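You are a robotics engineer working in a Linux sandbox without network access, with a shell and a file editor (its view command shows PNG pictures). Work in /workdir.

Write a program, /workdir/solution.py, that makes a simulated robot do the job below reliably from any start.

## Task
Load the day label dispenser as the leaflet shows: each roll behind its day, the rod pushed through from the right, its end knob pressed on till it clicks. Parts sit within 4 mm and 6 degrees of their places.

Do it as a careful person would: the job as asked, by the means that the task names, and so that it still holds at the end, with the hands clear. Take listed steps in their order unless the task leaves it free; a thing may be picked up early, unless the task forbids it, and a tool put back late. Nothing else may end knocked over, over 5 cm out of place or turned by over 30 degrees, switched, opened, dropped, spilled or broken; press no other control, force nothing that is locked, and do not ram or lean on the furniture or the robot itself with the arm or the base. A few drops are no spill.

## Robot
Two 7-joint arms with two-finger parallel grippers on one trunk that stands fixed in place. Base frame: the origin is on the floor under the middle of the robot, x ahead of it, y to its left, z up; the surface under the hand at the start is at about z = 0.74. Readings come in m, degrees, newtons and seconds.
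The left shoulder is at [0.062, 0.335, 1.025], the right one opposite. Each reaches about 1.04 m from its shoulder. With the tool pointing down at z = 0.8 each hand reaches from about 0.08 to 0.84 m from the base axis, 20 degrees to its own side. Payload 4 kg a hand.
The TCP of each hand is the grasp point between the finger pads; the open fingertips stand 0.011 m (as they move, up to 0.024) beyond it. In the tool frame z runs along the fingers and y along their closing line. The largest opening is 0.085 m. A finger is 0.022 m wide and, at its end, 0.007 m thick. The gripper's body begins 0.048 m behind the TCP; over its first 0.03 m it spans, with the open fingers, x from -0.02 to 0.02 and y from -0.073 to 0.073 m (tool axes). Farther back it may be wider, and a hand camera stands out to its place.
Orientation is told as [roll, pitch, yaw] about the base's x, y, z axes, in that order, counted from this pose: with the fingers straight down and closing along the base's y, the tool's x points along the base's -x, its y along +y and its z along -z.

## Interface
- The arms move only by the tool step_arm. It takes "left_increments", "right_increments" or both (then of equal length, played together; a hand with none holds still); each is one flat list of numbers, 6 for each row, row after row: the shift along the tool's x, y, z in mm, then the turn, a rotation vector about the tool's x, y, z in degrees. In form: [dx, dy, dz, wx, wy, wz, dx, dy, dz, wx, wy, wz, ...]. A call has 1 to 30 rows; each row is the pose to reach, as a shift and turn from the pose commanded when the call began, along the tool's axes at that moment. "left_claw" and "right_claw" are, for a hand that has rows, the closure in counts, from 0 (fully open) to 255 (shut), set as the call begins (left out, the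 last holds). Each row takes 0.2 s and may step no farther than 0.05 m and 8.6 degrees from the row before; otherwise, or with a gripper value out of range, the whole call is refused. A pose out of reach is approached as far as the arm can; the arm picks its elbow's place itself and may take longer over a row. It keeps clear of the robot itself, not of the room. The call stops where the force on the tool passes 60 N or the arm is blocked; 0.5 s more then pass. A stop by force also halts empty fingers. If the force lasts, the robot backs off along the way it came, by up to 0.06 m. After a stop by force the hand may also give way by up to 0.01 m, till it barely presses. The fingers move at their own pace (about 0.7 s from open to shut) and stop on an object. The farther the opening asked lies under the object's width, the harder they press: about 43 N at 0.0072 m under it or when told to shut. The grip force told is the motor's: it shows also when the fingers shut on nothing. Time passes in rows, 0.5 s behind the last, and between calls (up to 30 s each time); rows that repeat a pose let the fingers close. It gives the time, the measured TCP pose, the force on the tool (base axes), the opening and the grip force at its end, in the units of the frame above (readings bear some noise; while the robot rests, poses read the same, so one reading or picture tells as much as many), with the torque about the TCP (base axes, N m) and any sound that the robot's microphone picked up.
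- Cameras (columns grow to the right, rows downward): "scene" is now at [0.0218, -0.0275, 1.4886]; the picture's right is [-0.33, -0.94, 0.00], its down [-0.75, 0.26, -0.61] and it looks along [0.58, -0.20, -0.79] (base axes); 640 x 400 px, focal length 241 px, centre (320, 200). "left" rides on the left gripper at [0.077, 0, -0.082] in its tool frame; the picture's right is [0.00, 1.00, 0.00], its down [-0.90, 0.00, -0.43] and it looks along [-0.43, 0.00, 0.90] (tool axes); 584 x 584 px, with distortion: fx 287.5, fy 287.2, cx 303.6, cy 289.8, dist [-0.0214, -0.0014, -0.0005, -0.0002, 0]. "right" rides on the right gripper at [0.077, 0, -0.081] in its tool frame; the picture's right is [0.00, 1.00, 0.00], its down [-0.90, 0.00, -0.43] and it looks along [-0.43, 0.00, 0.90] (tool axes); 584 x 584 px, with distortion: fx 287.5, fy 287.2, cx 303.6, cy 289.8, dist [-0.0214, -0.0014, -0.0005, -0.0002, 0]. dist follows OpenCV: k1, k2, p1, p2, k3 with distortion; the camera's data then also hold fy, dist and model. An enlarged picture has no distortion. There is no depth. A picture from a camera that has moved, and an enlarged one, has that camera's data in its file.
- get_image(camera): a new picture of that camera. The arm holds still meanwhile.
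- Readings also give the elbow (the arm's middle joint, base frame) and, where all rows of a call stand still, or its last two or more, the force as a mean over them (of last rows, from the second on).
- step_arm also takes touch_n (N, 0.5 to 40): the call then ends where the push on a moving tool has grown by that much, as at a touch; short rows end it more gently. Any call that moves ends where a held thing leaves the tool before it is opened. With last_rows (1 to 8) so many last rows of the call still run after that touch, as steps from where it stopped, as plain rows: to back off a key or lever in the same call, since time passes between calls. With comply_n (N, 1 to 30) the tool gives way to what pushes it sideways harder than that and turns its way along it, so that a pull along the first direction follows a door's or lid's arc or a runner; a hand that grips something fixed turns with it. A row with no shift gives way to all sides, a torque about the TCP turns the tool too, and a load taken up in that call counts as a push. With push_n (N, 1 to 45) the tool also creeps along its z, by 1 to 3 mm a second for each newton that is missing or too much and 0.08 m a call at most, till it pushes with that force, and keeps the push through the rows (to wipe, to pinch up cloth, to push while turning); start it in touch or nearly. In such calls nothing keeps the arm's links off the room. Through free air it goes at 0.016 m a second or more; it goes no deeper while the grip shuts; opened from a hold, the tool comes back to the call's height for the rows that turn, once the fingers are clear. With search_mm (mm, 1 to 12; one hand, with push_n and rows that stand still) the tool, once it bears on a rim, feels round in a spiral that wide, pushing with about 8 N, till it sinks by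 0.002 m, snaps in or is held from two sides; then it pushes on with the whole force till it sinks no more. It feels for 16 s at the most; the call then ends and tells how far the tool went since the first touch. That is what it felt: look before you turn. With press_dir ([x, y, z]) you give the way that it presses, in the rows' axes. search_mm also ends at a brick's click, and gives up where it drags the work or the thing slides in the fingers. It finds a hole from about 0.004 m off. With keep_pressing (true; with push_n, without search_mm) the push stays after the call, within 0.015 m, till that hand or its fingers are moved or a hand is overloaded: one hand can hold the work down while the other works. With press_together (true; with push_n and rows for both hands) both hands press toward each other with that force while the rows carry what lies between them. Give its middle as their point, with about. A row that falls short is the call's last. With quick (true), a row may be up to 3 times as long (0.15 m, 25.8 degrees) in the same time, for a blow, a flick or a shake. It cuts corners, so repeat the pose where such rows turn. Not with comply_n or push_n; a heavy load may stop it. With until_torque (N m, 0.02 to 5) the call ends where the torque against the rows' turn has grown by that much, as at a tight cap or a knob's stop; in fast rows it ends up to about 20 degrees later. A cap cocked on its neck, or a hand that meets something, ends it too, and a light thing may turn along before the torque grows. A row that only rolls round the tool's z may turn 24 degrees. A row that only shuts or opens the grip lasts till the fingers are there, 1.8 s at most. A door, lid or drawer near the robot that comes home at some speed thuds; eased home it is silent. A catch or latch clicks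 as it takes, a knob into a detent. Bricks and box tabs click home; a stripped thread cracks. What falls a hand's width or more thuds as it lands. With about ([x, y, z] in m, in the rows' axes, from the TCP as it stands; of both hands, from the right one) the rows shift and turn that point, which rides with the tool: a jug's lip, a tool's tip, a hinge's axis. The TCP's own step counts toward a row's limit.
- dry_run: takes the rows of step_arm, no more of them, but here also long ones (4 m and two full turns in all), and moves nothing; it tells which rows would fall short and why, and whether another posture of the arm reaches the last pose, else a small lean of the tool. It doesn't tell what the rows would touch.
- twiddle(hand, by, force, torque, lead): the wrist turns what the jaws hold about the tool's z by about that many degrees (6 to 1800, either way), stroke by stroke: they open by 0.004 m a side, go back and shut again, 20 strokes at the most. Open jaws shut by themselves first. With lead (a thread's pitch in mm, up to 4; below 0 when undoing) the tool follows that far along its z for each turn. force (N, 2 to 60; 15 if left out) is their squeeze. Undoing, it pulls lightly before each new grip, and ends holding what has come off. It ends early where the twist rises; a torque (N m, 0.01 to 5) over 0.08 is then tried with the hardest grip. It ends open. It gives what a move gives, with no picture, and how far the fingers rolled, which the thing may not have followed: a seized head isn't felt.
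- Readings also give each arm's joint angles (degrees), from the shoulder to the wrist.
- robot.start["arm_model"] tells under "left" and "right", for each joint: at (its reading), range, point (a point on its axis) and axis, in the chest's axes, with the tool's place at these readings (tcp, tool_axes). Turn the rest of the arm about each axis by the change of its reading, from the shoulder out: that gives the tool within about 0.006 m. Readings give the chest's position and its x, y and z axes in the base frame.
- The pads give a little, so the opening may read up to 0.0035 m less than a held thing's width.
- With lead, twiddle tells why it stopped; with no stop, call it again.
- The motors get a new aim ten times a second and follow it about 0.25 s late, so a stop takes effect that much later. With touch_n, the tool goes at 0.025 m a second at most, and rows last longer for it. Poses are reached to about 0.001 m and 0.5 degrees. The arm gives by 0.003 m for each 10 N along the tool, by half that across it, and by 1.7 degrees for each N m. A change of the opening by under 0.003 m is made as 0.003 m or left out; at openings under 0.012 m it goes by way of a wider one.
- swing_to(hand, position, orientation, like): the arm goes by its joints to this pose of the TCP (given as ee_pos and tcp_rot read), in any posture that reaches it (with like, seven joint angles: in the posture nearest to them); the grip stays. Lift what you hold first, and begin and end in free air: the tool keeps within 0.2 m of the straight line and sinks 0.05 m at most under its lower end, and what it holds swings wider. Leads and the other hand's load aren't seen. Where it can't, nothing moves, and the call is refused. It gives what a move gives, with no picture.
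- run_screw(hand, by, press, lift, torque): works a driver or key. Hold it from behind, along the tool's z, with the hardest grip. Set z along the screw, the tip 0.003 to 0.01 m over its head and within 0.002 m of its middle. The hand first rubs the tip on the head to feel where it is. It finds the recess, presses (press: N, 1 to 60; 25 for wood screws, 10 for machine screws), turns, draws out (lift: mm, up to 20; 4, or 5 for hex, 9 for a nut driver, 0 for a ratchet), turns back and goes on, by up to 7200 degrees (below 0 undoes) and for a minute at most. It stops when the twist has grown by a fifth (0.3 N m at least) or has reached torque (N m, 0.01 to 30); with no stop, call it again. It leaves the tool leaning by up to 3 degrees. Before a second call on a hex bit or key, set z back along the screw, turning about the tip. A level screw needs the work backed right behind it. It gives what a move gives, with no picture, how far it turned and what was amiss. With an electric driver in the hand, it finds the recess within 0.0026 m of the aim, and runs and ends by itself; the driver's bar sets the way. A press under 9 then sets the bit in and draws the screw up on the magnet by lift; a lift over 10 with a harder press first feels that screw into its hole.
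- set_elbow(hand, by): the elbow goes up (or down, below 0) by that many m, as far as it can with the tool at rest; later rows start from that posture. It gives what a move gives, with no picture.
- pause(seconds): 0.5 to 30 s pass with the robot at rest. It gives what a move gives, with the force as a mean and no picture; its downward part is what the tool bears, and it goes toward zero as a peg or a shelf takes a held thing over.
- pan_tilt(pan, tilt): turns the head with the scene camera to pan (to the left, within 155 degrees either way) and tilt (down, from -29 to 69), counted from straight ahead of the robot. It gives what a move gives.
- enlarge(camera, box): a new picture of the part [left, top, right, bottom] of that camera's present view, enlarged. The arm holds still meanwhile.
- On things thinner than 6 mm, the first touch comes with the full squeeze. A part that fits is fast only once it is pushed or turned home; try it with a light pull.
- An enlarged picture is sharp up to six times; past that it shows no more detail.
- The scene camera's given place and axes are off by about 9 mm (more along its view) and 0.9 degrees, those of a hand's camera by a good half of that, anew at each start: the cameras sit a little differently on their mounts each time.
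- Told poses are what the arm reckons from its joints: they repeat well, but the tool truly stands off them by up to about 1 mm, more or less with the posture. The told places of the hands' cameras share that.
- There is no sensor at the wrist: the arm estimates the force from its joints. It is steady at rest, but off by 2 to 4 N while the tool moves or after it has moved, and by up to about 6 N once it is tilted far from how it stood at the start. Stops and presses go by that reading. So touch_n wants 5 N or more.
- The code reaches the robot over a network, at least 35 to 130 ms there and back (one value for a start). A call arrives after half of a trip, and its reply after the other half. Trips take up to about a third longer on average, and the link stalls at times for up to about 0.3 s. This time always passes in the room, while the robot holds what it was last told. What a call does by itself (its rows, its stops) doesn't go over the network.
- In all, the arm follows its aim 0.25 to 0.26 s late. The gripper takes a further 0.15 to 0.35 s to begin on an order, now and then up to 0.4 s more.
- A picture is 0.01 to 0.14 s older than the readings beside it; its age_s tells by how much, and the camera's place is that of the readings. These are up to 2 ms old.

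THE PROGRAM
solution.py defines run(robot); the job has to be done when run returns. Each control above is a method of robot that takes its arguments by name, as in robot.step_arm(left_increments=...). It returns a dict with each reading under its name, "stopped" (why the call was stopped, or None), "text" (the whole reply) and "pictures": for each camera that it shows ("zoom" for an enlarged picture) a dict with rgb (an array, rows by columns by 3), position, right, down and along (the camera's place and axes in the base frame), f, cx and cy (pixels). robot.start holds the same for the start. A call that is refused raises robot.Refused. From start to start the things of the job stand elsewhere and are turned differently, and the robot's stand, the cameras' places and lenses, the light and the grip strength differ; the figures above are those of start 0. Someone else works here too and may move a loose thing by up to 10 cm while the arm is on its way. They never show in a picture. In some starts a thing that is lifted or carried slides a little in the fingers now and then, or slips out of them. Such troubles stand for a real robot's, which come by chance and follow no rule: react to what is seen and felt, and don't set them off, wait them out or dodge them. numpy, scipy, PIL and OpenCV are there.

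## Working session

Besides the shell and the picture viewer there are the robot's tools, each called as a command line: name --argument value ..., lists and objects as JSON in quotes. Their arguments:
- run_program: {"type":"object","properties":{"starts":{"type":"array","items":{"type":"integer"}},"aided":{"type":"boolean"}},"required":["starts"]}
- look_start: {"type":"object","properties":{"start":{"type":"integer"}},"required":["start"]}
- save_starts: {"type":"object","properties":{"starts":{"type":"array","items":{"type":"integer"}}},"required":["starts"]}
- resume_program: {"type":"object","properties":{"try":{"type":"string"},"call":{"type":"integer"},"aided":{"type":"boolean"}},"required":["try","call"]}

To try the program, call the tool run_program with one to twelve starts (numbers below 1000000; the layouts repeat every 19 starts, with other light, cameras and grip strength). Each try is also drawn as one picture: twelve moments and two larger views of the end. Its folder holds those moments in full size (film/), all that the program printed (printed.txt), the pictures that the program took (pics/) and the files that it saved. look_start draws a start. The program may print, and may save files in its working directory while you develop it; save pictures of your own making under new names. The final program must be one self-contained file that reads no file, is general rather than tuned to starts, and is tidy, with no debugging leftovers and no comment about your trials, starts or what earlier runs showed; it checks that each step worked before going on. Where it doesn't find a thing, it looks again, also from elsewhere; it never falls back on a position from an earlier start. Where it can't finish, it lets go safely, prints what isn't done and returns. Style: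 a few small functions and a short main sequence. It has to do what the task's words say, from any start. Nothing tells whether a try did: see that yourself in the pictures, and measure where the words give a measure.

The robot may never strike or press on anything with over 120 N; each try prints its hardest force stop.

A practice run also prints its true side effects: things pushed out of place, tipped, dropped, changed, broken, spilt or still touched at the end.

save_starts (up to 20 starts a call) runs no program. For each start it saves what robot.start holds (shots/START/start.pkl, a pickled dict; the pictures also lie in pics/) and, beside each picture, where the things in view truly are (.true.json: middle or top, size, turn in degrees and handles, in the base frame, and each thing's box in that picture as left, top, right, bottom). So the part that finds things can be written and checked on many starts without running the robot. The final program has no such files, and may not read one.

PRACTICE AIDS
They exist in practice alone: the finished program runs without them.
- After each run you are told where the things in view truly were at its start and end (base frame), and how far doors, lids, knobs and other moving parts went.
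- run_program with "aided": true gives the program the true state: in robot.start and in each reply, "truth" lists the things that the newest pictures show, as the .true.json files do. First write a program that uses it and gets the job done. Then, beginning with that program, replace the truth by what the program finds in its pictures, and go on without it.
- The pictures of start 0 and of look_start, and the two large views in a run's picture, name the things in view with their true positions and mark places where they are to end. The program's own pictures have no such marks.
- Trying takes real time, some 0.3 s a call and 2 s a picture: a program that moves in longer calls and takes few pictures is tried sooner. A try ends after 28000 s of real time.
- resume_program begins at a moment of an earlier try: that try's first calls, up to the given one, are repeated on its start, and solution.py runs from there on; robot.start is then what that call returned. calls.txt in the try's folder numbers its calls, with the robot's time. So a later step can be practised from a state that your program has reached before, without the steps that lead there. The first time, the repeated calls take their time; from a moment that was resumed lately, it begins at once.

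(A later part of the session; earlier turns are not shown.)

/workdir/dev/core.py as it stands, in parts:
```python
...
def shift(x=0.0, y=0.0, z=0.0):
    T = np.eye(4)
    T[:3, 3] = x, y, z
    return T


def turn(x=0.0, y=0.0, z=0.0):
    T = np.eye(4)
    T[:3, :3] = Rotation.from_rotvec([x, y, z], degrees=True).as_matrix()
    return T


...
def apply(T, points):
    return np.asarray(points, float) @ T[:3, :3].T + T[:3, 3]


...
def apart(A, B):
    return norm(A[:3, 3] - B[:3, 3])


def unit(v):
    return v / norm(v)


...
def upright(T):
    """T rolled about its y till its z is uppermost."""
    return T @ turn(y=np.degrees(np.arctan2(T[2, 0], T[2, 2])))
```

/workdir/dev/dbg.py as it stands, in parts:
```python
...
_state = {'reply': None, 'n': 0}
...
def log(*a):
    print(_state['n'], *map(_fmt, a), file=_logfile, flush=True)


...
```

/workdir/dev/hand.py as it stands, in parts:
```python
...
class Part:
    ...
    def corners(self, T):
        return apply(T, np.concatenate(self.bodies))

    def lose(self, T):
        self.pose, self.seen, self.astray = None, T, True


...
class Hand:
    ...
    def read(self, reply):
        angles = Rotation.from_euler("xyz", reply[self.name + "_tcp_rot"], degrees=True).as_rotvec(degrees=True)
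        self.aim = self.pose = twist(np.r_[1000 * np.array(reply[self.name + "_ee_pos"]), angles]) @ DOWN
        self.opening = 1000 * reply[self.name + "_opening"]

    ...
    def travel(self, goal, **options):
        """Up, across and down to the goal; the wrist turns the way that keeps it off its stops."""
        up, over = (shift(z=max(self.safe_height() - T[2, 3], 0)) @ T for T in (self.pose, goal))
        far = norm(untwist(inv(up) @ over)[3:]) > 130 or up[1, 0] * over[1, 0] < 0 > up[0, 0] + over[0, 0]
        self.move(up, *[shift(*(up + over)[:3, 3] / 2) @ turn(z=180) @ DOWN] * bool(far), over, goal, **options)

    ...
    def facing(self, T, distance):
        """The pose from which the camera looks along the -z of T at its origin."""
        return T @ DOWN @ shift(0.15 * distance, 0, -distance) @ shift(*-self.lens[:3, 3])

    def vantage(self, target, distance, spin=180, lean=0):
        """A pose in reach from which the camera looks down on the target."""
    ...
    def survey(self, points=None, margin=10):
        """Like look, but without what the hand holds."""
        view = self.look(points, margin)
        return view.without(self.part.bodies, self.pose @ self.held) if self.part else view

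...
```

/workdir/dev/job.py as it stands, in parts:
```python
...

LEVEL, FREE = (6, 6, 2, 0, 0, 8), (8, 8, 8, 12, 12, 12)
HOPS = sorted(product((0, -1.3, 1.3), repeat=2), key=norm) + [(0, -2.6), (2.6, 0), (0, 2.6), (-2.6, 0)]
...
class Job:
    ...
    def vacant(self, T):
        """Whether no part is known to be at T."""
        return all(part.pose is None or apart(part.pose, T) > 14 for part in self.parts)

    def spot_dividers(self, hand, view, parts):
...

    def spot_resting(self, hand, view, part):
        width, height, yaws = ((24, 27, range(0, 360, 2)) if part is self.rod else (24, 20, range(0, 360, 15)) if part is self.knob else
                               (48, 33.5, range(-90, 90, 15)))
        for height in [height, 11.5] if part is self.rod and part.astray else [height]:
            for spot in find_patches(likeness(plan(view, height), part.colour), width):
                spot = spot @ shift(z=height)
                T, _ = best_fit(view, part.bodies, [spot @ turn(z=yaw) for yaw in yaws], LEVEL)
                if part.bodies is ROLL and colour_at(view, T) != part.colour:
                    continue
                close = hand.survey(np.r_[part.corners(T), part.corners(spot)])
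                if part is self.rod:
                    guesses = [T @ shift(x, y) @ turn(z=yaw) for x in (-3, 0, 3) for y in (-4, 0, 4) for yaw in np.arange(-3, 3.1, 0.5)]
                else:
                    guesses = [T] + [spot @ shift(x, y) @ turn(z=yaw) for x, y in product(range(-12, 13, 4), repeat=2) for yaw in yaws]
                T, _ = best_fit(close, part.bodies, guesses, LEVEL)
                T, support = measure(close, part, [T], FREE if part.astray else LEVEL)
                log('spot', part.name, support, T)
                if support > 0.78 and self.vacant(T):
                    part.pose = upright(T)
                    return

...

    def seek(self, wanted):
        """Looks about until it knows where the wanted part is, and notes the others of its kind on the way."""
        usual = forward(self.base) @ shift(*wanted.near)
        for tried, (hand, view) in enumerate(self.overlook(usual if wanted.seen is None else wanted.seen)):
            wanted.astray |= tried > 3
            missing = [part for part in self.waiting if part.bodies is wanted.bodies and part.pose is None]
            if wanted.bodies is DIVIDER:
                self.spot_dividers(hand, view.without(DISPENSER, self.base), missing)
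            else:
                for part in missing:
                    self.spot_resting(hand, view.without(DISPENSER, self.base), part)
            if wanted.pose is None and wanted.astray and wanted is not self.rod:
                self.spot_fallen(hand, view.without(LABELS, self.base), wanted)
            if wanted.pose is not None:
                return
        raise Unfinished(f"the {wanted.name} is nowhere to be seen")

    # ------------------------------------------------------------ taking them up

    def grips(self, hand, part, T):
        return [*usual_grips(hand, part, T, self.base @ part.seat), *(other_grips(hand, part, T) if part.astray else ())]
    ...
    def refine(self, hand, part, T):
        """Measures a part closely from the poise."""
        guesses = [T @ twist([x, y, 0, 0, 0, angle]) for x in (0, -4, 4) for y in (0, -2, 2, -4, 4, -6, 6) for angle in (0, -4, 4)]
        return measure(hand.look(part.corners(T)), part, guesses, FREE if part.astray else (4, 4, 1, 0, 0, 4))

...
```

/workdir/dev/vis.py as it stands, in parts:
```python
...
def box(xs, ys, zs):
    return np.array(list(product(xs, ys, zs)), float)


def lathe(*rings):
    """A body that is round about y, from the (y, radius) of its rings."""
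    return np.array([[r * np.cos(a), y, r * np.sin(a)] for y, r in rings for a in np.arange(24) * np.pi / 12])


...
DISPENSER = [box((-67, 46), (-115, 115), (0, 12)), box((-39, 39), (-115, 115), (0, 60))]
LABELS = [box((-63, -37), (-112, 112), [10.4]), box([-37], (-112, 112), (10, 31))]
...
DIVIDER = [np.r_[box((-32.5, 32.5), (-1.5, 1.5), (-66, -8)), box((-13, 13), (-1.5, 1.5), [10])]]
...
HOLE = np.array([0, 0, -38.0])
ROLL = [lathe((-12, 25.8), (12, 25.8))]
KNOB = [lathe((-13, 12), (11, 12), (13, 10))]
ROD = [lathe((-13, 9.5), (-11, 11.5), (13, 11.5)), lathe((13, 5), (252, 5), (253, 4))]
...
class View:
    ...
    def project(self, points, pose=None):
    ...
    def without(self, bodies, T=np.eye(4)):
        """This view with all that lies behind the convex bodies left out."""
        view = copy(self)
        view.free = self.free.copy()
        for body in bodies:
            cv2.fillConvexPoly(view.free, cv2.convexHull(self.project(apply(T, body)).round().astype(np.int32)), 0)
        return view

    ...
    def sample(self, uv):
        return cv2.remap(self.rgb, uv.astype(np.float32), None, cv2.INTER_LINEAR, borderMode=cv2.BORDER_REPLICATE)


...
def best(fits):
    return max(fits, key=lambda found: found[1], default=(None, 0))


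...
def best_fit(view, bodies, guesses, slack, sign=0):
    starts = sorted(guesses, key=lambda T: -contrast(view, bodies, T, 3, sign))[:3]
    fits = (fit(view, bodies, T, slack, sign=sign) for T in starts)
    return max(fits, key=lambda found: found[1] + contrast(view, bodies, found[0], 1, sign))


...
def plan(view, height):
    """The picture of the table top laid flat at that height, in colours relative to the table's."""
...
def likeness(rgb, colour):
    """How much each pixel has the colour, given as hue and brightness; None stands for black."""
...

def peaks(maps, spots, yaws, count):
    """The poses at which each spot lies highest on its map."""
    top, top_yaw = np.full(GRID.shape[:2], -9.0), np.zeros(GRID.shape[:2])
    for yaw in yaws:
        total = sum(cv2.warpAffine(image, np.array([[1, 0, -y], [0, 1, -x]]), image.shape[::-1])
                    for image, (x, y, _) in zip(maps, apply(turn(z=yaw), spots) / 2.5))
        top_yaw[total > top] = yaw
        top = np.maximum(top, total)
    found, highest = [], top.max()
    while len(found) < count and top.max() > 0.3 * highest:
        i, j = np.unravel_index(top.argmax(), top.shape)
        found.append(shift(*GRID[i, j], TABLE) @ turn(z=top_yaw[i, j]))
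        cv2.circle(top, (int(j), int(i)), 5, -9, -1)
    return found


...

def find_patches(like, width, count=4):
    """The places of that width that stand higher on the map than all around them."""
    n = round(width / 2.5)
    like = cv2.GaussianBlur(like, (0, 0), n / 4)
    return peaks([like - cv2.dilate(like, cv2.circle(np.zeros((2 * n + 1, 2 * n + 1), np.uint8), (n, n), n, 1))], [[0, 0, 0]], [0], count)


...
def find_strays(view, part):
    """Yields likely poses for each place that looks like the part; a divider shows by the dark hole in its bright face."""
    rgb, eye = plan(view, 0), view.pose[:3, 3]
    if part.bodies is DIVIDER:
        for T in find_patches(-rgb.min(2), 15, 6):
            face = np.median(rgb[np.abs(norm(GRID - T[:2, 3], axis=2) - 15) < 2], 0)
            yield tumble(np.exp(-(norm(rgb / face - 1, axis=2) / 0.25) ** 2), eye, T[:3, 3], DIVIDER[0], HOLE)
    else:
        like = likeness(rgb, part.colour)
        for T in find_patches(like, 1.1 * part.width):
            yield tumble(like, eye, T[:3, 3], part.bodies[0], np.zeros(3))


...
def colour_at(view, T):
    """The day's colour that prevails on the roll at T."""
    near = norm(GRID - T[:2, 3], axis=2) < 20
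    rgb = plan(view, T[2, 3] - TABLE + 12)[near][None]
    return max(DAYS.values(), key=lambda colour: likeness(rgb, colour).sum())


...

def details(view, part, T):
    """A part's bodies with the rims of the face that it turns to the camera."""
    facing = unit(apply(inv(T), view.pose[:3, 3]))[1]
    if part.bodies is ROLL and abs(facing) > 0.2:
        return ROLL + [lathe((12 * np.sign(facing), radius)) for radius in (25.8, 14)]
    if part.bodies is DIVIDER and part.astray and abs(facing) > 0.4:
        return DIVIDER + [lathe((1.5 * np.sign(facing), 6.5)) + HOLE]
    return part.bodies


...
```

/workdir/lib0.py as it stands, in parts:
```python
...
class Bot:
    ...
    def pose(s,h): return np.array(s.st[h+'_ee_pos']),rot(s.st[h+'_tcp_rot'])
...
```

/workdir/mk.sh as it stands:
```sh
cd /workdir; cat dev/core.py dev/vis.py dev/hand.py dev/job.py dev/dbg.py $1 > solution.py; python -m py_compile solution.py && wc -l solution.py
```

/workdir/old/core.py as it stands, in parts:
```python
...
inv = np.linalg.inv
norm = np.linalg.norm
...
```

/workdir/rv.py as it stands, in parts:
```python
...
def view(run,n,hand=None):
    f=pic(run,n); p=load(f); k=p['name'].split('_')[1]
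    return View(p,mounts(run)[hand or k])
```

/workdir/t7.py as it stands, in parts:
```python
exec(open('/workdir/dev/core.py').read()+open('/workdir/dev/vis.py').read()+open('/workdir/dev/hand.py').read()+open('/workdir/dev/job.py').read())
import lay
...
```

View /tmp/a.png

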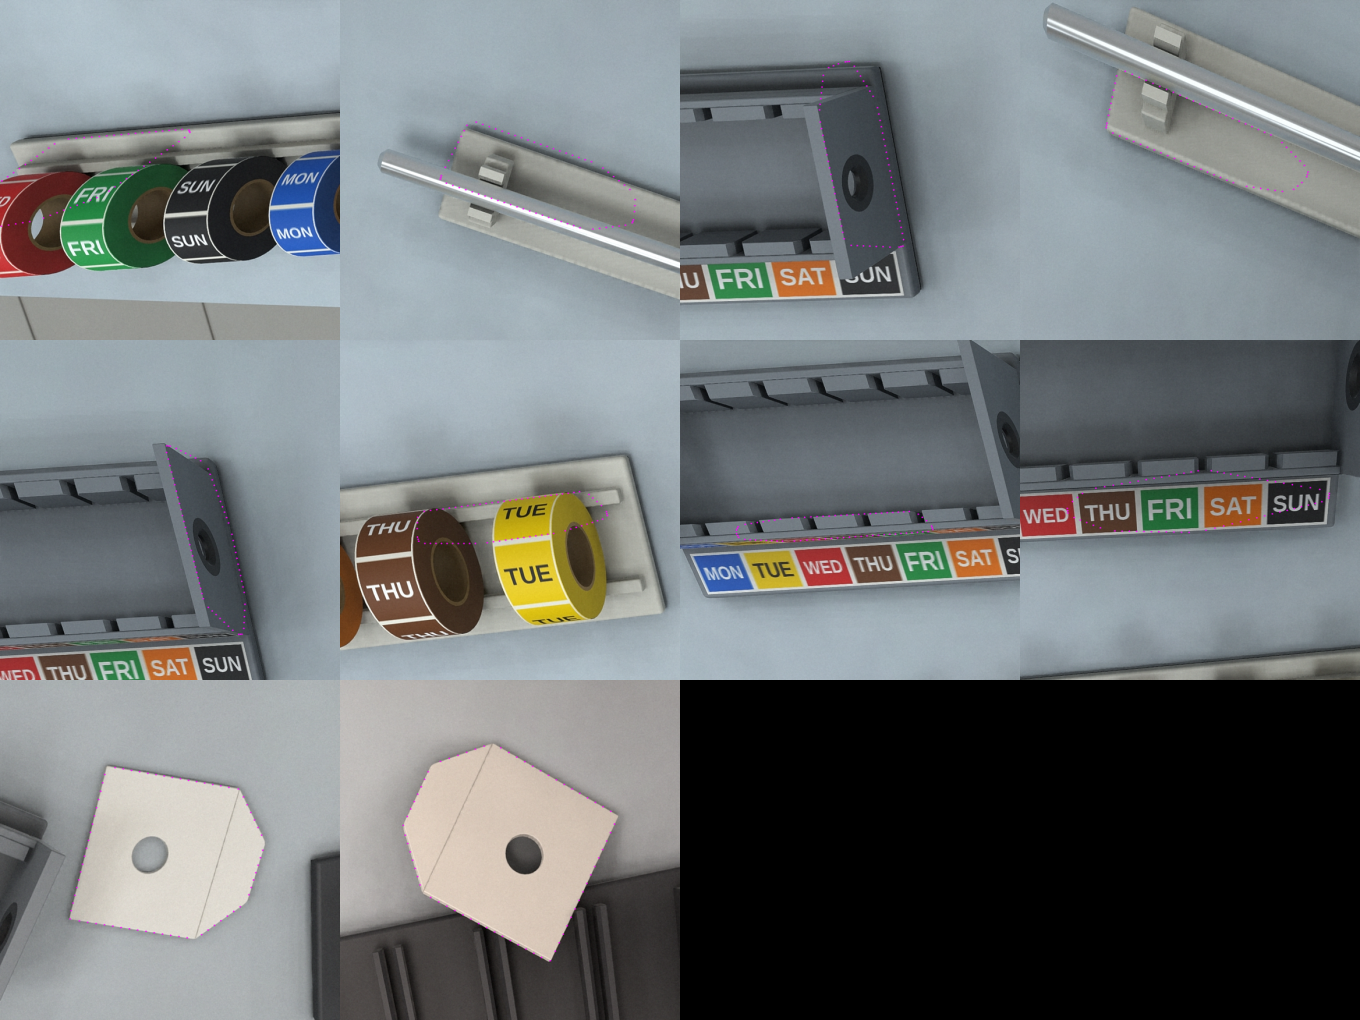

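```bash
cd /workdir && cat > ed.py <<'E'
J='/workdir/dev/job.py'; H='/workdir/dev/hand.py'; V='/workdir/dev/vis.py'; C='/workdir/dev/core.py'; G='/workdir/dev/dbg.py'
def sub(f,a,b):
    s=open(f).read(); assert s.count(a)==1,(f,s.count(a),a); open(f,'w').write(s.replace(a,b))
def span(f,a,b,new):
    s=open(f).read(); i=s.index(a); j=s.index(b,i) if b else len(s); open(f,'w').write(s[:i]+new+s[j:])
E
python - <<'E'
from ed import *
sub(V,"def peaks(maps, spots, yaws, count):","def peaks(maps, spots, yaws, count, gap=5):")
sub(V,"(int(j), int(i)), 5, -9, -1)","(int(j), int(i)), gap, -9, -1)")
sub(V,"def find_patches(like, width, count=4):","def find_patches(like, width):")
sub(V,"[[0, 0, 0]], [0], count)","[[0, 0, 0]], [0], 6, n)")
sub(V,"find_patches(-rgb.min(2), 15, 6)","find_patches(-rgb.min(2), 15)")
span(V,"def details(view",None,'''def facing(view, T):
    """The cosine of the angle between a part's y and the way to the camera."""
    return unit(apply(inv(T), view.pose[:3, 3]))[1]


def details(view, part, T):
    """A part's bodies with the rims of the face that it turns to the camera."""
    cosine = facing(view, T)
    if part.bodies is ROLL and abs(cosine) > 0.2:
        return ROLL + [lathe((12 * np.sign(cosine), radius)) for radius in (25.8, 14)]
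    if part.bodies is DIVIDER and part.astray and abs(cosine) > 0.4:
        return DIVIDER + [lathe((1.5 * np.sign(cosine), 6.5)) + HOLE]
    return part.bodies


def measure(view, part, guesses, slack):
    """The best fit of a part; a divider counts only with a bright and even face."""
    T, support = best_fit(view, details(view, part, guesses[0]), guesses, slack, -1 if part.bodies is DIVIDER and not part.astray else 0)
    if part.bodies is DIVIDER:
        face = view.sample(view.project(apply(T, box((-25, -13, 13, 25), [0], (-55, -40, -27, -14))))[None])[0]
        even = abs(facing(view, T)) < 0.4 or np.median(norm(face / np.median(face, 0) - 1, axis=1)) < 0.2
        support *= even and face.mean() > 0.38 * np.percentile(view.rgb, 80)
    return T, support
''')
sub(J,"(6, 6, 2, 0, 0, 8)","(6, 6, 0.5, 0, 0, 8)")
span(J,"    def spot_resting","    def seek(self, wanted)",'''    def resting(self, hand, view, part):
        """Yields fits of a round part that lies level, as it does on its rest."""
        width, height, yaws = ((24, 27, range(0, 360, 2)) if part is self.rod else (24, 20, range(0, 360, 15)) if part is self.knob else
                               (48, 33.5, range(-90, 90, 15)))
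        for height in [height, 11.5] if part is self.rod and part.astray else [height]:
            for spot in find_patches(likeness(plan(view, height), part.colour), width):
                spot = spot @ shift(z=height)
                T, _ = best_fit(view, part.bodies, [spot @ turn(z=yaw) for yaw in yaws], LEVEL)
                close = hand.survey(np.r_[part.corners(T), part.corners(spot)])
                if part is self.rod:
                    guesses = [T @ shift(x, y) @ turn(z=yaw) for x in (-3, 0, 3) for y in (-4, 0, 4) for yaw in np.arange(-3, 3.1, 0.5)]
                else:
                    guesses = [T] + [spot @ shift(x, y) @ turn(z=yaw) for x, y in product(range(-12, 13, 4), repeat=2) for yaw in yaws]
                yield measure(close, part, [best_fit(close, part.bodies, guesses, LEVEL)[0]], FREE if part.astray else LEVEL)

    def fallen(self, hand, view, part):
        """Yields fits of a part that lies any way up."""
        for guesses in find_strays(view, part):
            close = hand.survey(part.corners(guesses[0]), 20)
            fits = (measure(close, part, [guess], FREE) for guess in guesses)
            yield from sorted((found for found in fits if part.bodies is not DIVIDER or abs(facing(view, found[0])) > 0.4), key=lambda found: -found[1])[:1]

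    def likeliest(self, view, part, fits):
        """The first sure fit, or else the best, among those that no other part accounts for."""
        found = []
        for T, support in fits:
            log('spot', part.name, support, T)
            if self.vacant(T) and (part.bodies is not ROLL or colour_at(view, T) == part.colour):
                found.append((T, support))
                if support > 0.86:
                    break
        return best(found)

''')
span(J,"            missing = [part for part in self.waiting if part.bodies","            if wanted.pose is not None:",'''            missing = [part for part in self.waiting if part.bodies is wanted.bodies and part.pose is None]
            beside = view.without(DISPENSER, self.base)
            if wanted.bodies is DIVIDER:
                self.spot_dividers(hand, beside, missing)
            for part in missing * (wanted.bodies is not DIVIDER):
                T, support = self.likeliest(view, part, self.resting(hand, beside, part))
                part.pose = upright(T) if support > 0.78 else None
            if wanted.pose is None and wanted.astray and wanted is not self.rod:
                T, support = self.likeliest(view, wanted, self.fallen(hand, view.without(LABELS, self.base), wanted))
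                if support > 0.6:
                    hand.travel(hand.vantage(wanted.corners(T).mean(0), 190))
                    T, support = self.refine(hand, wanted, T)
                    log('study', wanted.name, support, T)
                    wanted.pose = T if support > 0.72 else None
''')
E
cat > dev/drop.py <<'E'


_play = Hand.play
_dice = np.random.default_rng()
_armed = set()
KINDS = (DIVIDER, ROLL, ROD, KNOB)


def _dropping(self, path, width=None, **options):
    part = self.part
    if part and part.name in _armed and len(path) > 5 and not options and apart(path[-1], path[0]) > 60:
        _armed.discard(part.name)
        k = int(_dice.integers(1, len(path) - 1))
        _play(self, path[:k])
        T, grip = self.pose @ self.held, self.grip
        self.part = None
        _play(self, path[k:k + 4], grip.width + 9)
        _play(self, [self.aim], max(grip.width - 8, 0))
        log('DROP', part.name, k, len(path), T)
        part.lose(T)
        raise Slipped
    _play(self, path, width, **options)


Hand.play = _dropping
_mount = Job.mount


def _mounting(self, part, step):
    if any(part.bodies is kind for kind in KINDS) and _dice.random() < CHANCE:
        _armed.add(part.name)
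    n = _state['n']
    _mount(self, part, step)
    log('MOUNTED', part.name, _state['n'] - n)


Job.mount = _mounting
CHANCE = 0.6
E
sh mk.sh dev/drop.py
```

```text
1289 solution.py
```

run_program --starts '[7,124,125,126,127,128]' --aided true

```text
start 7: the program crashed; ended at 85 s after 46 calls; force stops 0; side effects: none; picture: runs/022_start7/film.png
truly, at the start (base frame, m): label dispenser middle [0.615, 0.196, 0.768], turned -111.0 degrees; roll divider middle [0.577, -0.075, 0.786], turned -79.0 degrees; roll divider middle [0.585, -0.116, 0.786], turned -79.0 degrees; roll divider middle [0.593, -0.157, 0.786], turned -79.0 degrees; roll divider middle [0.601, -0.198, 0.786], turned -79.0 degrees; roll divider middle [0.609, -0.24, 0.786], turned -79.0 degrees; roll divider middle [0.618, -0.281, 0.786], turned -79.0 degrees; monday label roll middle [0.446, 0.292, 0.773], turned -88.0 degrees; tuesday label roll middle [0.444, 0.124, 0.773], turned -88.0 degrees; wednesday label roll middle [0.448, 0.46, 0.773], turned -89.0 degrees; thursday label roll middle [0.444, 0.18, 0.773], turned -89.0 degrees; friday label roll middle [0.447, 0.404, 0.773], turned -88.0 degrees; saturday label roll middle [0.445, 0.236, 0.773], turned -88.0 degrees; sunday label roll middle [0.446, 0.348, 0.773], turned -89.0 degrees; dispenser rod middle [0.769, -0.062, 0.767], turned 176.0 degrees; end knob middle [0.638, 0.447, 0.76], turned -36.0 degrees
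truly, at the end (base frame, m): label dispenser middle [0.615, 0.196, 0.768], turned -111.0 degrees; roll divider middle [0.577, -0.075, 0.786], turned -79.0 degrees; roll divider middle [0.585, -0.116, 0.786], turned -79.0 degrees; roll divider middle [0.593, -0.157, 0.786], turned -79.0 degrees; roll divider middle [0.601, -0.198, 0.786], turned -79.0 degrees; roll divider middle [0.609, -0.24, 0.786], turned -79.0 degrees; roll divider middle [0.618, -0.281, 0.786], turned -79.0 degrees; monday label roll middle [0.446, 0.292, 0.773], turned -88.0 degrees; tuesday label roll middle [0.444, 0.124, 0.773], turned -88.0 degrees; wednesday label roll middle [0.448, 0.46, 0.773], turned -89.0 degrees; thursday label roll middle [0.444, 0.18, 0.773], turned -89.0 degrees; friday label roll middle [0.447, 0.404, 0.773], turned -88.0 degrees; saturday label roll middle [0.445, 0.236, 0.773], turned -88.0 degrees; sunday label roll middle [0.446, 0.348, 0.773], turned -89.0 degrees; dispenser rod middle [0.769, -0.062, 0.767], turned 176.0 degrees; end knob middle [0.638, 0.447, 0.76], turned -36.0 degrees
Traceback (most recent call last):
  File "solution.py", line 1211, in run
    _run(_Spy(robot))
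    ~~~~^^^^^^^^^^^^^
  File "solution.py", line 1150, in run
    _keep(job)
    ~~~~~^^^^^
  File "solution.py", line 1217, in _keep
    waiting=[job.parts.index(p) for p in job.waiting], home=(job.home.T, job.home.H) if hasattr(job, 'home') else None)
                                                             ^^^^^^^^^^
AttributeError: 'NoneType' object has no attribute 'T'

start 124: the program crashed; ended at 89 s after 46 calls; force stops 0; side effects: none; picture: runs/022_start124/film.png
truly, at the start (base frame, m): label dispenser middle [0.605, 0.03, 0.768], turned -88.0 degrees; roll divider middle [0.603, -0.193, 0.786], turned -94.0 degrees; roll divider middle [0.6, -0.235, 0.786], turned -94.0 degrees; roll divider middle [0.597, -0.277, 0.786], turned -94.0 degrees; roll divider middle [0.595, -0.319, 0.786], turned -94.0 degrees; roll divider middle [0.592, -0.361, 0.786], turned -94.0 degrees; roll divider middle [0.589, -0.403, 0.786], turned -94.0 degrees; monday label roll middle [0.452, 0.141, 0.773], turned -86.0 degrees; tuesday label roll middle [0.479, -0.024, 0.773], turned -86.0 degrees; wednesday label roll middle [0.426, 0.307, 0.773], turned -86.0 degrees; thursday label roll middle [0.47, 0.031, 0.773], turned -86.0 degrees; friday label roll middle [0.434, 0.252, 0.773], turned -86.0 degrees; saturday label roll middle [0.461, 0.086, 0.773], turned -86.0 degrees; sunday label roll middle [0.443, 0.197, 0.773], turned -86.0 degrees; dispenser rod middle [0.69, -0.316, 0.767], turned 180.0 degrees; end knob middle [0.571, 0.254, 0.76], turned -26.0 degrees
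truly, at the end (base frame, m): label dispenser middle [0.605, 0.03, 0.768], turned -88.0 degrees; roll divider middle [0.603, -0.193, 0.786], turned -94.0 degrees; roll divider middle [0.6, -0.235, 0.786], turned -94.0 degrees; roll divider middle [0.597, -0.277, 0.786], turned -94.0 degrees; roll divider middle [0.595, -0.319, 0.786], turned -94.0 degrees; roll divider middle [0.592, -0.361, 0.786], turned -94.0 degrees; roll divider middle [0.589, -0.403, 0.786], turned -94.0 degrees; monday label roll middle [0.452, 0.141, 0.773], turned -86.0 degrees; tuesday label roll middle [0.479, -0.024, 0.773], turned -86.0 degrees; wednesday label roll middle [0.426, 0.307, 0.773], turned -86.0 degrees; thursday label roll middle [0.47, 0.031, 0.773], turned -86.0 degrees; friday label roll middle [0.434, 0.252, 0.773], turned -86.0 degrees; saturday label roll middle [0.461, 0.086, 0.773], turned -86.0 degrees; sunday label roll middle [0.443, 0.197, 0.773], turned -86.0 degrees; dispenser rod middle [0.69, -0.316, 0.767], turned 180.0 degrees; end knob middle [0.571, 0.254, 0.76], turned -26.0 degrees
Traceback (most recent call last):
  File "solution.py", line 1211, in run
    _run(_Spy(robot))
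    ~~~~^^^^^^^^^^^^^
  File "solution.py", line 1150, in run
    _keep(job)
    ~~~~~^^^^^
  File "solution.py", line 1217, in _keep
    waiting=[job.parts.index(p) for p in job.waiting], home=(job.home.T, job.home.H) if hasattr(job, 'home') else None)
                                                             ^^^^^^^^^^
AttributeError: 'NoneType' object has no attribute 'T'

start 125: the program crashed; ended at 108 s after 46 calls; force stops 0; side effects: none; picture: runs/022_start125/film.png
truly, at the start (base frame, m): label dispenser middle [0.592, 0.182, 0.768], turned -100.0 degrees; roll divider middle [0.561, -0.079, 0.786], turned -116.0 degrees; roll divider middle [0.542, -0.117, 0.786], turned -116.0 degrees; roll divider middle [0.524, -0.154, 0.786], turned -116.0 degrees; roll divider middle [0.505, -0.192, 0.786], turned -116.0 degrees; roll divider middle [0.487, -0.23, 0.786], turned -116.0 degrees; roll divider middle [0.468, -0.268, 0.786], turned -116.0 degrees; monday label roll middle [0.428, 0.215, 0.773], turned 0.0 degrees; tuesday label roll middle [0.425, 0.047, 0.773], turned 0.0 degrees; wednesday label roll middle [0.431, 0.382, 0.773], turned 0.0 degrees; thursday label roll middle [0.426, 0.103, 0.773], turned 0.0 degrees; friday label roll middle [0.43, 0.326, 0.773], turned 0.0 degrees; saturday label roll middle [0.427, 0.159, 0.773], turned 0.0 degrees; sunday label roll middle [0.429, 0.271, 0.773], turned 0.0 degrees; dispenser rod middle [0.694, -0.127, 0.767], turned -170.0 degrees; end knob middle [0.685, 0.414, 0.76], turned 3.0 degrees
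truly, at the end (base frame, m): label dispenser middle [0.592, 0.182, 0.768], turned -100.0 degrees; roll divider middle [0.561, -0.079, 0.786], turned -116.0 degrees; roll divider middle [0.542, -0.117, 0.786], turned -116.0 degrees; roll divider middle [0.524, -0.154, 0.786], turned -116.0 degrees; roll divider middle [0.505, -0.192, 0.786], turned -116.0 degrees; roll divider middle [0.487, -0.23, 0.786], turned -116.0 degrees; roll divider middle [0.468, -0.268, 0.786], turned -116.0 degrees; monday label roll middle [0.428, 0.215, 0.773], turned 0.0 degrees; tuesday label roll middle [0.425, 0.047, 0.773], turned 0.0 degrees; wednesday label roll middle [0.431, 0.382, 0.773], turned 0.0 degrees; thursday label roll middle [0.426, 0.103, 0.773], turned 0.0 degrees; friday label roll middle [0.43, 0.326, 0.773], turned 0.0 degrees; saturday label roll middle [0.427, 0.159, 0.773], turned 0.0 degrees; sunday label roll middle [0.429, 0.271, 0.773], turned 0.0 degrees; dispenser rod middle [0.694, -0.127, 0.767], turned -170.0 degrees; end knob middle [0.685, 0.414, 0.76], turned 3.0 degrees
Traceback (most recent call last):
  File "solution.py", line 1211, in run
    _run(_Spy(robot))
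    ~~~~^^^^^^^^^^^^^
  File "solution.py", line 1150, in run
    _keep(job)
    ~~~~~^^^^^
  File "solution.py", line 1217, in _keep
    waiting=[job.parts.index(p) for p in job.waiting], home=(job.home.T, job.home.H) if hasattr(job, 'home') else None)
                                                             ^^^^^^^^^^
AttributeError: 'NoneType' object has no attribute 'T'

start 126: the program crashed; ended at 101 s after 46 calls; force stops 0; side effects: none; picture: runs/022_start126/film.png
truly, at the start (base frame, m): label dispenser middle [0.73, 0.103, 0.768], turned -85.0 degrees; roll divider middle [0.629, -0.068, 0.786], turned -76.0 degrees; roll divider middle [0.639, -0.109, 0.786], turned -76.0 degrees; roll divider middle [0.649, -0.149, 0.786], turned -76.0 degrees; roll divider middle [0.659, -0.19, 0.786], turned -76.0 degrees; roll divider middle [0.669, -0.231, 0.786], turned -76.0 degrees; roll divider middle [0.679, -0.272, 0.786], turned -76.0 degrees; monday label roll middle [0.558, 0.227, 0.773], turned -88.0 degrees; tuesday label roll middle [0.562, 0.059, 0.773], turned -88.0 degrees; wednesday label roll middle [0.554, 0.395, 0.773], turned -89.0 degrees; thursday label roll middle [0.561, 0.115, 0.773], turned -89.0 degrees; friday label roll middle [0.556, 0.339, 0.773], turned -88.0 degrees; saturday label roll middle [0.559, 0.171, 0.773], turned -88.0 degrees; sunday label roll middle [0.557, 0.283, 0.773], turned -89.0 degrees; dispenser rod middle [0.856, -0.035, 0.767], turned -170.0 degrees; end knob middle [0.851, 0.27, 0.76], turned -26.0 degrees
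truly, at the end (base frame, m): label dispenser middle [0.73, 0.103, 0.768], turned -85.0 degrees; roll divider middle [0.629, -0.068, 0.786], turned -76.0 degrees; roll divider middle [0.639, -0.109, 0.786], turned -76.0 degrees; roll divider middle [0.649, -0.149, 0.786], turned -76.0 degrees; roll divider middle [0.659, -0.19, 0.786], turned -76.0 degrees; roll divider middle [0.669, -0.231, 0.786], turned -76.0 degrees; roll divider middle [0.679, -0.272, 0.786], turned -76.0 degrees; monday label roll middle [0.558, 0.227, 0.773], turned -88.0 degrees; tuesday label roll middle [0.562, 0.059, 0.773], turned -88.0 degrees; wednesday label roll middle [0.554, 0.395, 0.773], turned -89.0 degrees; thursday label roll middle [0.561, 0.115, 0.773], turned -89.0 degrees; friday label roll middle [0.556, 0.339, 0.773], turned -88.0 degrees; saturday label roll middle [0.559, 0.171, 0.773], turned -88.0 degrees; sunday label roll middle [0.557, 0.283, 0.773], turned -89.0 degrees; dispenser rod middle [0.856, -0.035, 0.767], turned -170.0 degrees; end knob middle [0.851, 0.27, 0.76], turned -26.0 degrees
Traceback (most recent call last):
  File "solution.py", line 1211, in run
    _run(_Spy(robot))
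    ~~~~^^^^^^^^^^^^^
  File "solution.py", line 1150, in run
    _keep(job)
    ~~~~~^^^^^
  File "solution.py", line 1217, in _keep
    waiting=[job.parts.index(p) for p in job.waiting], home=(job.home.T, job.home.H) if hasattr(job, 'home') else None)
                                                             ^^^^^^^^^^
AttributeError: 'NoneType' object has no attribute 'T'

start 127: the program crashed; ended at 113 s after 58 calls; force stops 0; side effects: none; picture: runs/022_start127/film.png
truly, at the start (base frame, m): label dispenser middle [0.57, 0.064, 0.768], turned -84.0 degrees; roll divider middle [0.507, -0.105, 0.786], turned -92.0 degrees; roll divider middle [0.505, -0.147, 0.786], turned -92.0 degrees; roll divider middle [0.503, -0.189, 0.786], turned -92.0 degrees; roll divider middle [0.502, -0.231, 0.786], turned -92.0 degrees; roll divider middle [0.5, -0.273, 0.786], turned -92.0 degrees; roll divider middle [0.498, -0.315, 0.786], turned -92.0 degrees; monday label roll middle [0.4, 0.205, 0.773], turned -86.0 degrees; tuesday label roll middle [0.417, 0.038, 0.773], turned -86.0 degrees; wednesday label roll middle [0.382, 0.372, 0.773], turned -86.0 degrees; thursday label roll middle [0.411, 0.094, 0.773], turned -86.0 degrees; friday label roll middle [0.388, 0.317, 0.773], turned -86.0 degrees; saturday label roll middle [0.406, 0.15, 0.773], turned -86.0 degrees; sunday label roll middle [0.394, 0.261, 0.773], turned -86.0 degrees; dispenser rod middle [0.614, -0.224, 0.767], turned -167.0 degrees; end knob middle [0.509, 0.321, 0.76], turned 12.0 degrees
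truly, at the end (base frame, m): label dispenser middle [0.572, 0.063, 0.768], turned -75.0 degrees; roll divider middle [0.507, -0.105, 0.786], turned -92.0 degrees; roll divider middle [0.505, -0.147, 0.786], turned -92.0 degrees; roll divider middle [0.503, -0.189, 0.786], turned -92.0 degrees; roll divider middle [0.502, -0.231, 0.786], turned -92.0 degrees; roll divider middle [0.5, -0.273, 0.786], turned -92.0 degrees; roll divider middle [0.498, -0.315, 0.786], turned -92.0 degrees; monday label roll middle [0.4, 0.205, 0.773], turned -86.0 degrees; tuesday label roll middle [0.417, 0.038, 0.773], turned -86.0 degrees; wednesday label roll middle [0.382, 0.372, 0.773], turned -86.0 degrees; thursday label roll middle [0.411, 0.094, 0.773], turned -86.0 degrees; friday label roll middle [0.388, 0.317, 0.773], turned -86.0 degrees; saturday label roll middle [0.406, 0.15, 0.773], turned -86.0 degrees; sunday label roll middle [0.394, 0.261, 0.773], turned -86.0 degrees; dispenser rod middle [0.614, -0.224, 0.767], turned -167.0 degrees; end knob middle [0.509, 0.321, 0.76], turned 12.0 degrees
Traceback (most recent call last):
  File "solution.py", line 1211, in run
    _run(_Spy(robot))
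    ~~~~^^^^^^^^^^^^^
  File "solution.py", line 1150, in run
    _keep(job)
    ~~~~~^^^^^
  File "solution.py", line 1217, in _keep
    waiting=[job.parts.index(p) for p in job.waiting], home=(job.home.T, job.home.H) if hasattr(job, 'home') else None)
                                                             ^^^^^^^^^^
AttributeError: 'NoneType' object has no attribute 'T'

start 128: the program crashed; ended at 90 s after 46 calls; force stops 0; side effects: none; picture: runs/022_start128/film.png
truly, at the start (base frame, m): label dispenser middle [0.683, 0.002, 0.768], turned -93.0 degrees; roll divider middle [0.503, -0.114, 0.786], turned -93.0 degrees; roll divider middle [0.501, -0.156, 0.786], turned -93.0 degrees; roll divider middle [0.499, -0.198, 0.786], turned -93.0 degrees; roll divider middle [0.497, -0.24, 0.786], turned -93.0 degrees; roll divider middle [0.495, -0.282, 0.786], turned -93.0 degrees; roll divider middle [0.493, -0.324, 0.786], turned -93.0 degrees; monday label roll middle [0.504, 0.217, 0.773], turned -89.0 degrees; tuesday label roll middle [0.515, 0.049, 0.773], turned -89.0 degrees; wednesday label roll middle [0.492, 0.384, 0.773], turned -90.0 degrees; thursday label roll middle [0.511, 0.105, 0.773], turned -90.0 degrees; friday label roll middle [0.496, 0.329, 0.773], turned -89.0 degrees; saturday label roll middle [0.508, 0.161, 0.773], turned -89.0 degrees; sunday label roll middle [0.5, 0.273, 0.773], turned -90.0 degrees; dispenser rod middle [0.723, -0.268, 0.767], turned 176.0 degrees; end knob middle [0.767, 0.171, 0.76], turned 19.0 degrees
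truly, at the end (base frame, m): label dispenser middle [0.683, 0.002, 0.768], turned -93.0 degrees; roll divider middle [0.503, -0.114, 0.786], turned -93.0 degrees; roll divider middle [0.501, -0.156, 0.786], turned -93.0 degrees; roll divider middle [0.499, -0.198, 0.786], turned -93.0 degrees; roll divider middle [0.497, -0.24, 0.786], turned -93.0 degrees; roll divider middle [0.495, -0.282, 0.786], turned -93.0 degrees; roll divider middle [0.493, -0.324, 0.786], turned -93.0 degrees; monday label roll middle [0.504, 0.217, 0.773], turned -89.0 degrees; tuesday label roll middle [0.515, 0.049, 0.773], turned -89.0 degrees; wednesday label roll middle [0.492, 0.384, 0.773], turned -90.0 degrees; thursday label roll middle [0.511, 0.105, 0.773], turned -90.0 degrees; friday label roll middle [0.496, 0.329, 0.773], turned -89.0 degrees; saturday label roll middle [0.508, 0.161, 0.773], turned -89.0 degrees; sunday label roll middle [0.5, 0.273, 0.773], turned -90.0 degrees; dispenser rod middle [0.723, -0.268, 0.767], turned 176.0 degrees; end knob middle [0.767, 0.171, 0.76], turned 19.0 degrees
Traceback (most recent call last):
  File "solution.py", line 1211, in run
    _run(_Spy(robot))
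    ~~~~^^^^^^^^^^^^^
  File "solution.py", line 1150, in run
    _keep(job)
    ~~~~~^^^^^
  File "solution.py", line 1217, in _keep
    waiting=[job.parts.index(p) for p in job.waiting], home=(job.home.T, job.home.H) if hasattr(job, 'home') else None)
                                                             ^^^^^^^^^^
AttributeError: 'NoneType' object has no attribute 'T'
```

```bash
cd /workdir && python - <<'E'
from ed import *
sub(G,"if hasattr(job, 'home') else None","if job.home else None")
E
python -m pyflakes --version 2>&1 | head -1; sh mk.sh dev/drop.py
```

```text
python3.13: No module named pyflakes
1289 solution.py
```

run_program --starts '[7,124,125,126,127]' --aided true

```text
start 7: the program ran to its end; ended at 634 s after 347 calls; force stops 0; side effects: none; picture: runs/023_start7/film.png
truly, at the start (base frame, m): label dispenser middle [0.615, 0.196, 0.768], turned -111.0 degrees; roll divider middle [0.577, -0.075, 0.786], turned -79.0 degrees; roll divider middle [0.585, -0.116, 0.786], turned -79.0 degrees; roll divider middle [0.593, -0.157, 0.786], turned -79.0 degrees; roll divider middle [0.601, -0.198, 0.786], turned -79.0 degrees; roll divider middle [0.609, -0.24, 0.786], turned -79.0 degrees; roll divider middle [0.618, -0.281, 0.786], turned -79.0 degrees; monday label roll middle [0.446, 0.292, 0.773], turned -88.0 degrees; tuesday label roll middle [0.444, 0.124, 0.773], turned -88.0 degrees; wednesday label roll middle [0.448, 0.46, 0.773], turned -89.0 degrees; thursday label roll middle [0.444, 0.18, 0.773], turned -89.0 degrees; friday label roll middle [0.447, 0.404, 0.773], turned -88.0 degrees; saturday label roll middle [0.445, 0.236, 0.773], turned -88.0 degrees; sunday label roll middle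 [0.446, 0.348, 0.773], turned -89.0 degrees; dispenser rod middle [0.769, -0.062, 0.767], turned 176.0 degrees; end knob middle [0.638, 0.447, 0.76], turned -36.0 degrees
truly, at the end (base frame, m): label dispenser middle [0.615, 0.196, 0.768], turned -111.0 degrees; roll divider middle [0.651, 0.265, 0.788], turned -111.0 degrees; roll divider middle [0.614, 0.033, 0.741], turned -50.0 degrees; roll divider middle [0.629, 0.207, 0.788], turned 69.0 degrees; roll divider middle [0.685, 0.022, 0.741], turned -21.0 degrees; roll divider middle [0.608, -0.236, 0.786], turned -79.0 degrees; roll divider middle [0.639, 0.236, 0.788], turned 69.0 degrees; monday label roll middle [0.446, 0.292, 0.773], turned -88.0 degrees; tuesday label roll middle [0.444, 0.124, 0.773], turned -88.0 degrees; wednesday label roll middle [0.448, 0.46, 0.773], turned -89.0 degrees; thursday label roll middle [0.444, 0.18, 0.773], turned -89.0 degrees; friday label roll middle [0.447, 0.404, 0.773], turned -88.0 degrees; saturday label roll middle [0.445, 0.236, 0.773], turned -88.0 degrees; sunday label roll middle [0.446, 0.348, 0.773], turned -89.0 degrees; dispenser rod middle [0.769, -0.062, 0.767], turned 176.0 degrees; end knob middle [0.638, 0.447, 0.76], turned -36.0 degrees
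Stopped: the divider 4 can't be picked up. Not in place: divider 4, divider 5, divider 6, Monday roll, Tuesday roll, Wednesday roll, Thursday roll, Friday roll, Saturday roll, Sunday roll, rod, knob.

start 124: the program ran to its end; ended at 648 s after 394 calls; force stops 0; side effects: none; picture: runs/023_start124/film.png
truly, at the start (base frame, m): label dispenser middle [0.605, 0.03, 0.768], turned -88.0 degrees; roll divider middle [0.603, -0.193, 0.786], turned -94.0 degrees; roll divider middle [0.6, -0.235, 0.786], turned -94.0 degrees; roll divider middle [0.597, -0.277, 0.786], turned -94.0 degrees; roll divider middle [0.595, -0.319, 0.786], turned -94.0 degrees; roll divider middle [0.592, -0.361, 0.786], turned -94.0 degrees; roll divider middle [0.589, -0.403, 0.786], turned -94.0 degrees; monday label roll middle [0.452, 0.141, 0.773], turned -86.0 degrees; tuesday label roll middle [0.479, -0.024, 0.773], turned -86.0 degrees; wednesday label roll middle [0.426, 0.307, 0.773], turned -86.0 degrees; thursday label roll middle [0.47, 0.031, 0.773], turned -86.0 degrees; friday label roll middle [0.434, 0.252, 0.773], turned -86.0 degrees; saturday label roll middle [0.461, 0.086, 0.773], turned -86.0 degrees; sunday label roll middle [0.443, 0.197, 0.773], turned -86.0 degrees; dispenser rod middle [0.69, -0.316, 0.767], turned 180.0 degrees; end knob middle [0.571, 0.254, 0.76], turned -26.0 degrees
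truly, at the end (base frame, m): label dispenser middle [0.605, 0.03, 0.768], turned -88.0 degrees; roll divider middle [0.611, 0.108, 0.788], turned -88.0 degrees; roll divider middle [0.771, -0.15, 0.741], turned -17.0 degrees; roll divider middle [0.614, 0.046, 0.788], turned -89.0 degrees; roll divider middle [0.615, 0.015, 0.788], turned -88.0 degrees; roll divider middle [0.612, 0.077, 0.788], turned -89.0 degrees; roll divider middle [0.616, -0.016, 0.788], turned -89.0 degrees; monday label roll middle [0.452, 0.141, 0.773], turned -86.0 degrees; tuesday label roll middle [0.479, -0.024, 0.773], turned -86.0 degrees; wednesday label roll middle [0.426, 0.307, 0.773], turned -86.0 degrees; thursday label roll middle [0.47, 0.031, 0.773], turned -86.0 degrees; friday label roll middle [0.434, 0.252, 0.773], turned -86.0 degrees; saturday label roll middle [0.461, 0.086, 0.773], turned -86.0 degrees; sunday label roll middle [0.443, 0.197, 0.773], turned -86.0 degrees; dispenser rod middle [0.69, -0.316, 0.767], turned 180.0 degrees; end knob middle [0.571, 0.254, 0.76], turned -26.0 degrees
Stopped: the divider 6 can't be picked up. Not in place: divider 6, Monday roll, Tuesday roll, Wednesday roll, Thursday roll, Friday roll, Saturday roll, Sunday roll, rod, knob.

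start 125: the program ran to its end; ended at 415 s after 233 calls; force stops 0; side effects: none; picture: runs/023_start125/film.png
truly, at the start (base frame, m): label dispenser middle [0.592, 0.182, 0.768], turned -100.0 degrees; roll divider middle [0.561, -0.079, 0.786], turned -116.0 degrees; roll divider middle [0.542, -0.117, 0.786], turned -116.0 degrees; roll divider middle [0.524, -0.154, 0.786], turned -116.0 degrees; roll divider middle [0.505, -0.192, 0.786], turned -116.0 degrees; roll divider middle [0.487, -0.23, 0.786], turned -116.0 degrees; roll divider middle [0.468, -0.268, 0.786], turned -116.0 degrees; monday label roll middle [0.428, 0.215, 0.773], turned 0.0 degrees; tuesday label roll middle [0.425, 0.047, 0.773], turned 0.0 degrees; wednesday label roll middle [0.431, 0.382, 0.773], turned 0.0 degrees; thursday label roll middle [0.426, 0.103, 0.773], turned 0.0 degrees; friday label roll middle [0.43, 0.326, 0.773], turned 0.0 degrees; saturday label roll middle [0.427, 0.159, 0.773], turned 0.0 degrees; sunday label roll middle [0.429, 0.271, 0.773], turned 0.0 degrees; dispenser rod middle [0.694, -0.127, 0.767], turned -170.0 degrees; end knob middle [0.685, 0.414, 0.76], turned 3.0 degrees
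truly, at the end (base frame, m): label dispenser middle [0.625, 0.306, 0.768], turned -101.0 degrees; roll divider middle [0.649, 0.381, 0.788], turned -101.0 degrees; roll divider middle [0.643, 0.35, 0.788], turned -101.0 degrees; roll divider middle [0.638, 0.32, 0.788], turned -101.0 degrees; roll divider middle [0.505, -0.193, 0.786], turned -116.0 degrees; roll divider middle [0.486, -0.231, 0.786], turned -116.0 degrees; roll divider middle [0.468, -0.269, 0.786], turned -116.0 degrees; monday label roll middle [0.428, 0.215, 0.773], turned 0.0 degrees; tuesday label roll middle [0.425, 0.047, 0.773], turned 0.0 degrees; wednesday label roll middle [0.431, 0.382, 0.773], turned 0.0 degrees; thursday label roll middle [0.426, 0.103, 0.773], turned 0.0 degrees; friday label roll middle [0.43, 0.326, 0.773], turned 0.0 degrees; saturday label roll middle [0.427, 0.159, 0.773], turned 0.0 degrees; sunday label roll middle [0.429, 0.271, 0.773], turned 0.0 degrees; dispenser rod middle [0.694, -0.127, 0.767], turned -170.0 degrees; end knob middle [0.693, 0.434, 0.76], turned -12.0 degrees
Stopped: the divider 4 can't be picked up. Not in place: divider 4, divider 5, divider 6, Monday roll, Tuesday roll, Wednesday roll, Thursday roll, Friday roll, Saturday roll, Sunday roll, rod, knob.

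start 126: the program ran to its end; ended at 384 s after 217 calls; force stops 0; side effects: none; picture: runs/023_start126/film.png
truly, at the start (base frame, m): label dispenser middle [0.73, 0.103, 0.768], turned -85.0 degrees; roll divider middle [0.629, -0.068, 0.786], turned -76.0 degrees; roll divider middle [0.639, -0.109, 0.786], turned -76.0 degrees; roll divider middle [0.649, -0.149, 0.786], turned -76.0 degrees; roll divider middle [0.659, -0.19, 0.786], turned -76.0 degrees; roll divider middle [0.669, -0.231, 0.786], turned -76.0 degrees; roll divider middle [0.679, -0.272, 0.786], turned -76.0 degrees; monday label roll middle [0.558, 0.227, 0.773], turned -88.0 degrees; tuesday label roll middle [0.562, 0.059, 0.773], turned -88.0 degrees; wednesday label roll middle [0.554, 0.395, 0.773], turned -89.0 degrees; thursday label roll middle [0.561, 0.115, 0.773], turned -89.0 degrees; friday label roll middle [0.556, 0.339, 0.773], turned -88.0 degrees; saturday label roll middle [0.559, 0.171, 0.773], turned -88.0 degrees; sunday label roll middle [0.557, 0.283, 0.773], turned -89.0 degrees; dispenser rod middle [0.856, -0.035, 0.767], turned -170.0 degrees; end knob middle [0.851, 0.27, 0.76], turned -26.0 degrees
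truly, at the end (base frame, m): label dispenser middle [0.73, 0.103, 0.768], turned -85.0 degrees; roll divider middle [0.733, 0.181, 0.788], turned -85.0 degrees; roll divider middle [0.736, 0.15, 0.788], turned -85.0 degrees; roll divider middle [0.634, 0.08, 0.746], turned 162.0 degrees; roll divider middle [0.738, 0.119, 0.788], turned -85.0 degrees; roll divider middle [0.808, 0.094, 0.759], turned 5.0 degrees; roll divider middle [0.679, -0.271, 0.786], turned -76.0 degrees; monday label roll middle [0.541, 0.23, 0.773], turned 176.0 degrees; tuesday label roll middle [0.532, 0.062, 0.773], turned 176.0 degrees; wednesday label roll middle [0.551, 0.397, 0.773], turned 176.0 degrees; thursday label roll middle [0.535, 0.118, 0.773], turned 176.0 degrees; friday label roll middle [0.548, 0.341, 0.774], turned -3.0 degrees; saturday label roll middle [0.538, 0.174, 0.773], turned 176.0 degrees; sunday label roll middle [0.545, 0.286, 0.773], turned 176.0 degrees; dispenser rod middle [0.856, -0.035, 0.767], turned -170.0 degrees; end knob middle [0.851, 0.27, 0.76], turned -26.0 degrees
Stopped: the divider 4 can't be picked up. Not in place: divider 4, divider 5, divider 6, Monday roll, Tuesday roll, Wednesday roll, Thursday roll, Friday roll, Saturday roll, Sunday roll, rod, knob.

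start 127: the program ran to its end; ended at 2108 s after 1433 calls; force stops 1, the hardest at 64 N; side effects: none; picture: runs/023_start127/film.png
truly, at the start (base frame, m): label dispenser middle [0.57, 0.064, 0.768], turned -84.0 degrees; roll divider middle [0.507, -0.105, 0.786], turned -92.0 degrees; roll divider middle [0.505, -0.147, 0.786], turned -92.0 degrees; roll divider middle [0.503, -0.189, 0.786], turned -92.0 degrees; roll divider middle [0.502, -0.231, 0.786], turned -92.0 degrees; roll divider middle [0.5, -0.273, 0.786], turned -92.0 degrees; roll divider middle [0.498, -0.315, 0.786], turned -92.0 degrees; monday label roll middle [0.4, 0.205, 0.773], turned -86.0 degrees; tuesday label roll middle [0.417, 0.038, 0.773], turned -86.0 degrees; wednesday label roll middle [0.382, 0.372, 0.773], turned -86.0 degrees; thursday label roll middle [0.411, 0.094, 0.773], turned -86.0 degrees; friday label roll middle [0.388, 0.317, 0.773], turned -86.0 degrees; saturday label roll middle [0.406, 0.15, 0.773], turned -86.0 degrees; sunday label roll middle [0.394, 0.261, 0.773], turned -86.0 degrees; dispenser rod middle [0.614, -0.224, 0.767], turned -167.0 degrees; end knob middle [0.509, 0.321, 0.76], turned 12.0 degrees
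truly, at the end (base frame, m): label dispenser middle [0.571, 0.062, 0.768], turned -76.0 degrees; roll divider middle [0.569, 0.109, 0.788], turned 104.0 degrees; roll divider middle [0.563, 0.139, 0.788], turned -76.0 degrees; roll divider middle [0.596, -0.001, 0.771], turned 12.0 degrees; roll divider middle [0.577, 0.079, 0.788], turned -76.0 degrees; roll divider middle [0.584, 0.049, 0.788], turned 104.0 degrees; roll divider middle [0.532, -0.012, 0.758], turned -177.0 degrees; monday label roll middle [0.4, 0.205, 0.773], turned -86.0 degrees; tuesday label roll middle [0.417, 0.038, 0.773], turned -86.0 degrees; wednesday label roll middle [0.382, 0.372, 0.773], turned -86.0 degrees; thursday label roll middle [0.411, 0.094, 0.773], turned -86.0 degrees; friday label roll middle [0.388, 0.317, 0.773], turned -86.0 degrees; saturday label roll middle [0.406, 0.15, 0.773], turned -86.0 degrees; sunday label roll middle [0.394, 0.261, 0.773], turned -86.0 degrees; dispenser rod middle [0.615, -0.224, 0.767], turned -168.0 degrees; end knob middle [0.509, 0.321, 0.76], turned 12.0 degrees
Stopped: the dispenser can't be measured. Not in place: divider 5, divider 6, Monday roll, Tuesday roll, Wednesday roll, Thursday roll, Friday roll, Saturday roll, Sunday roll, rod, knob.
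```

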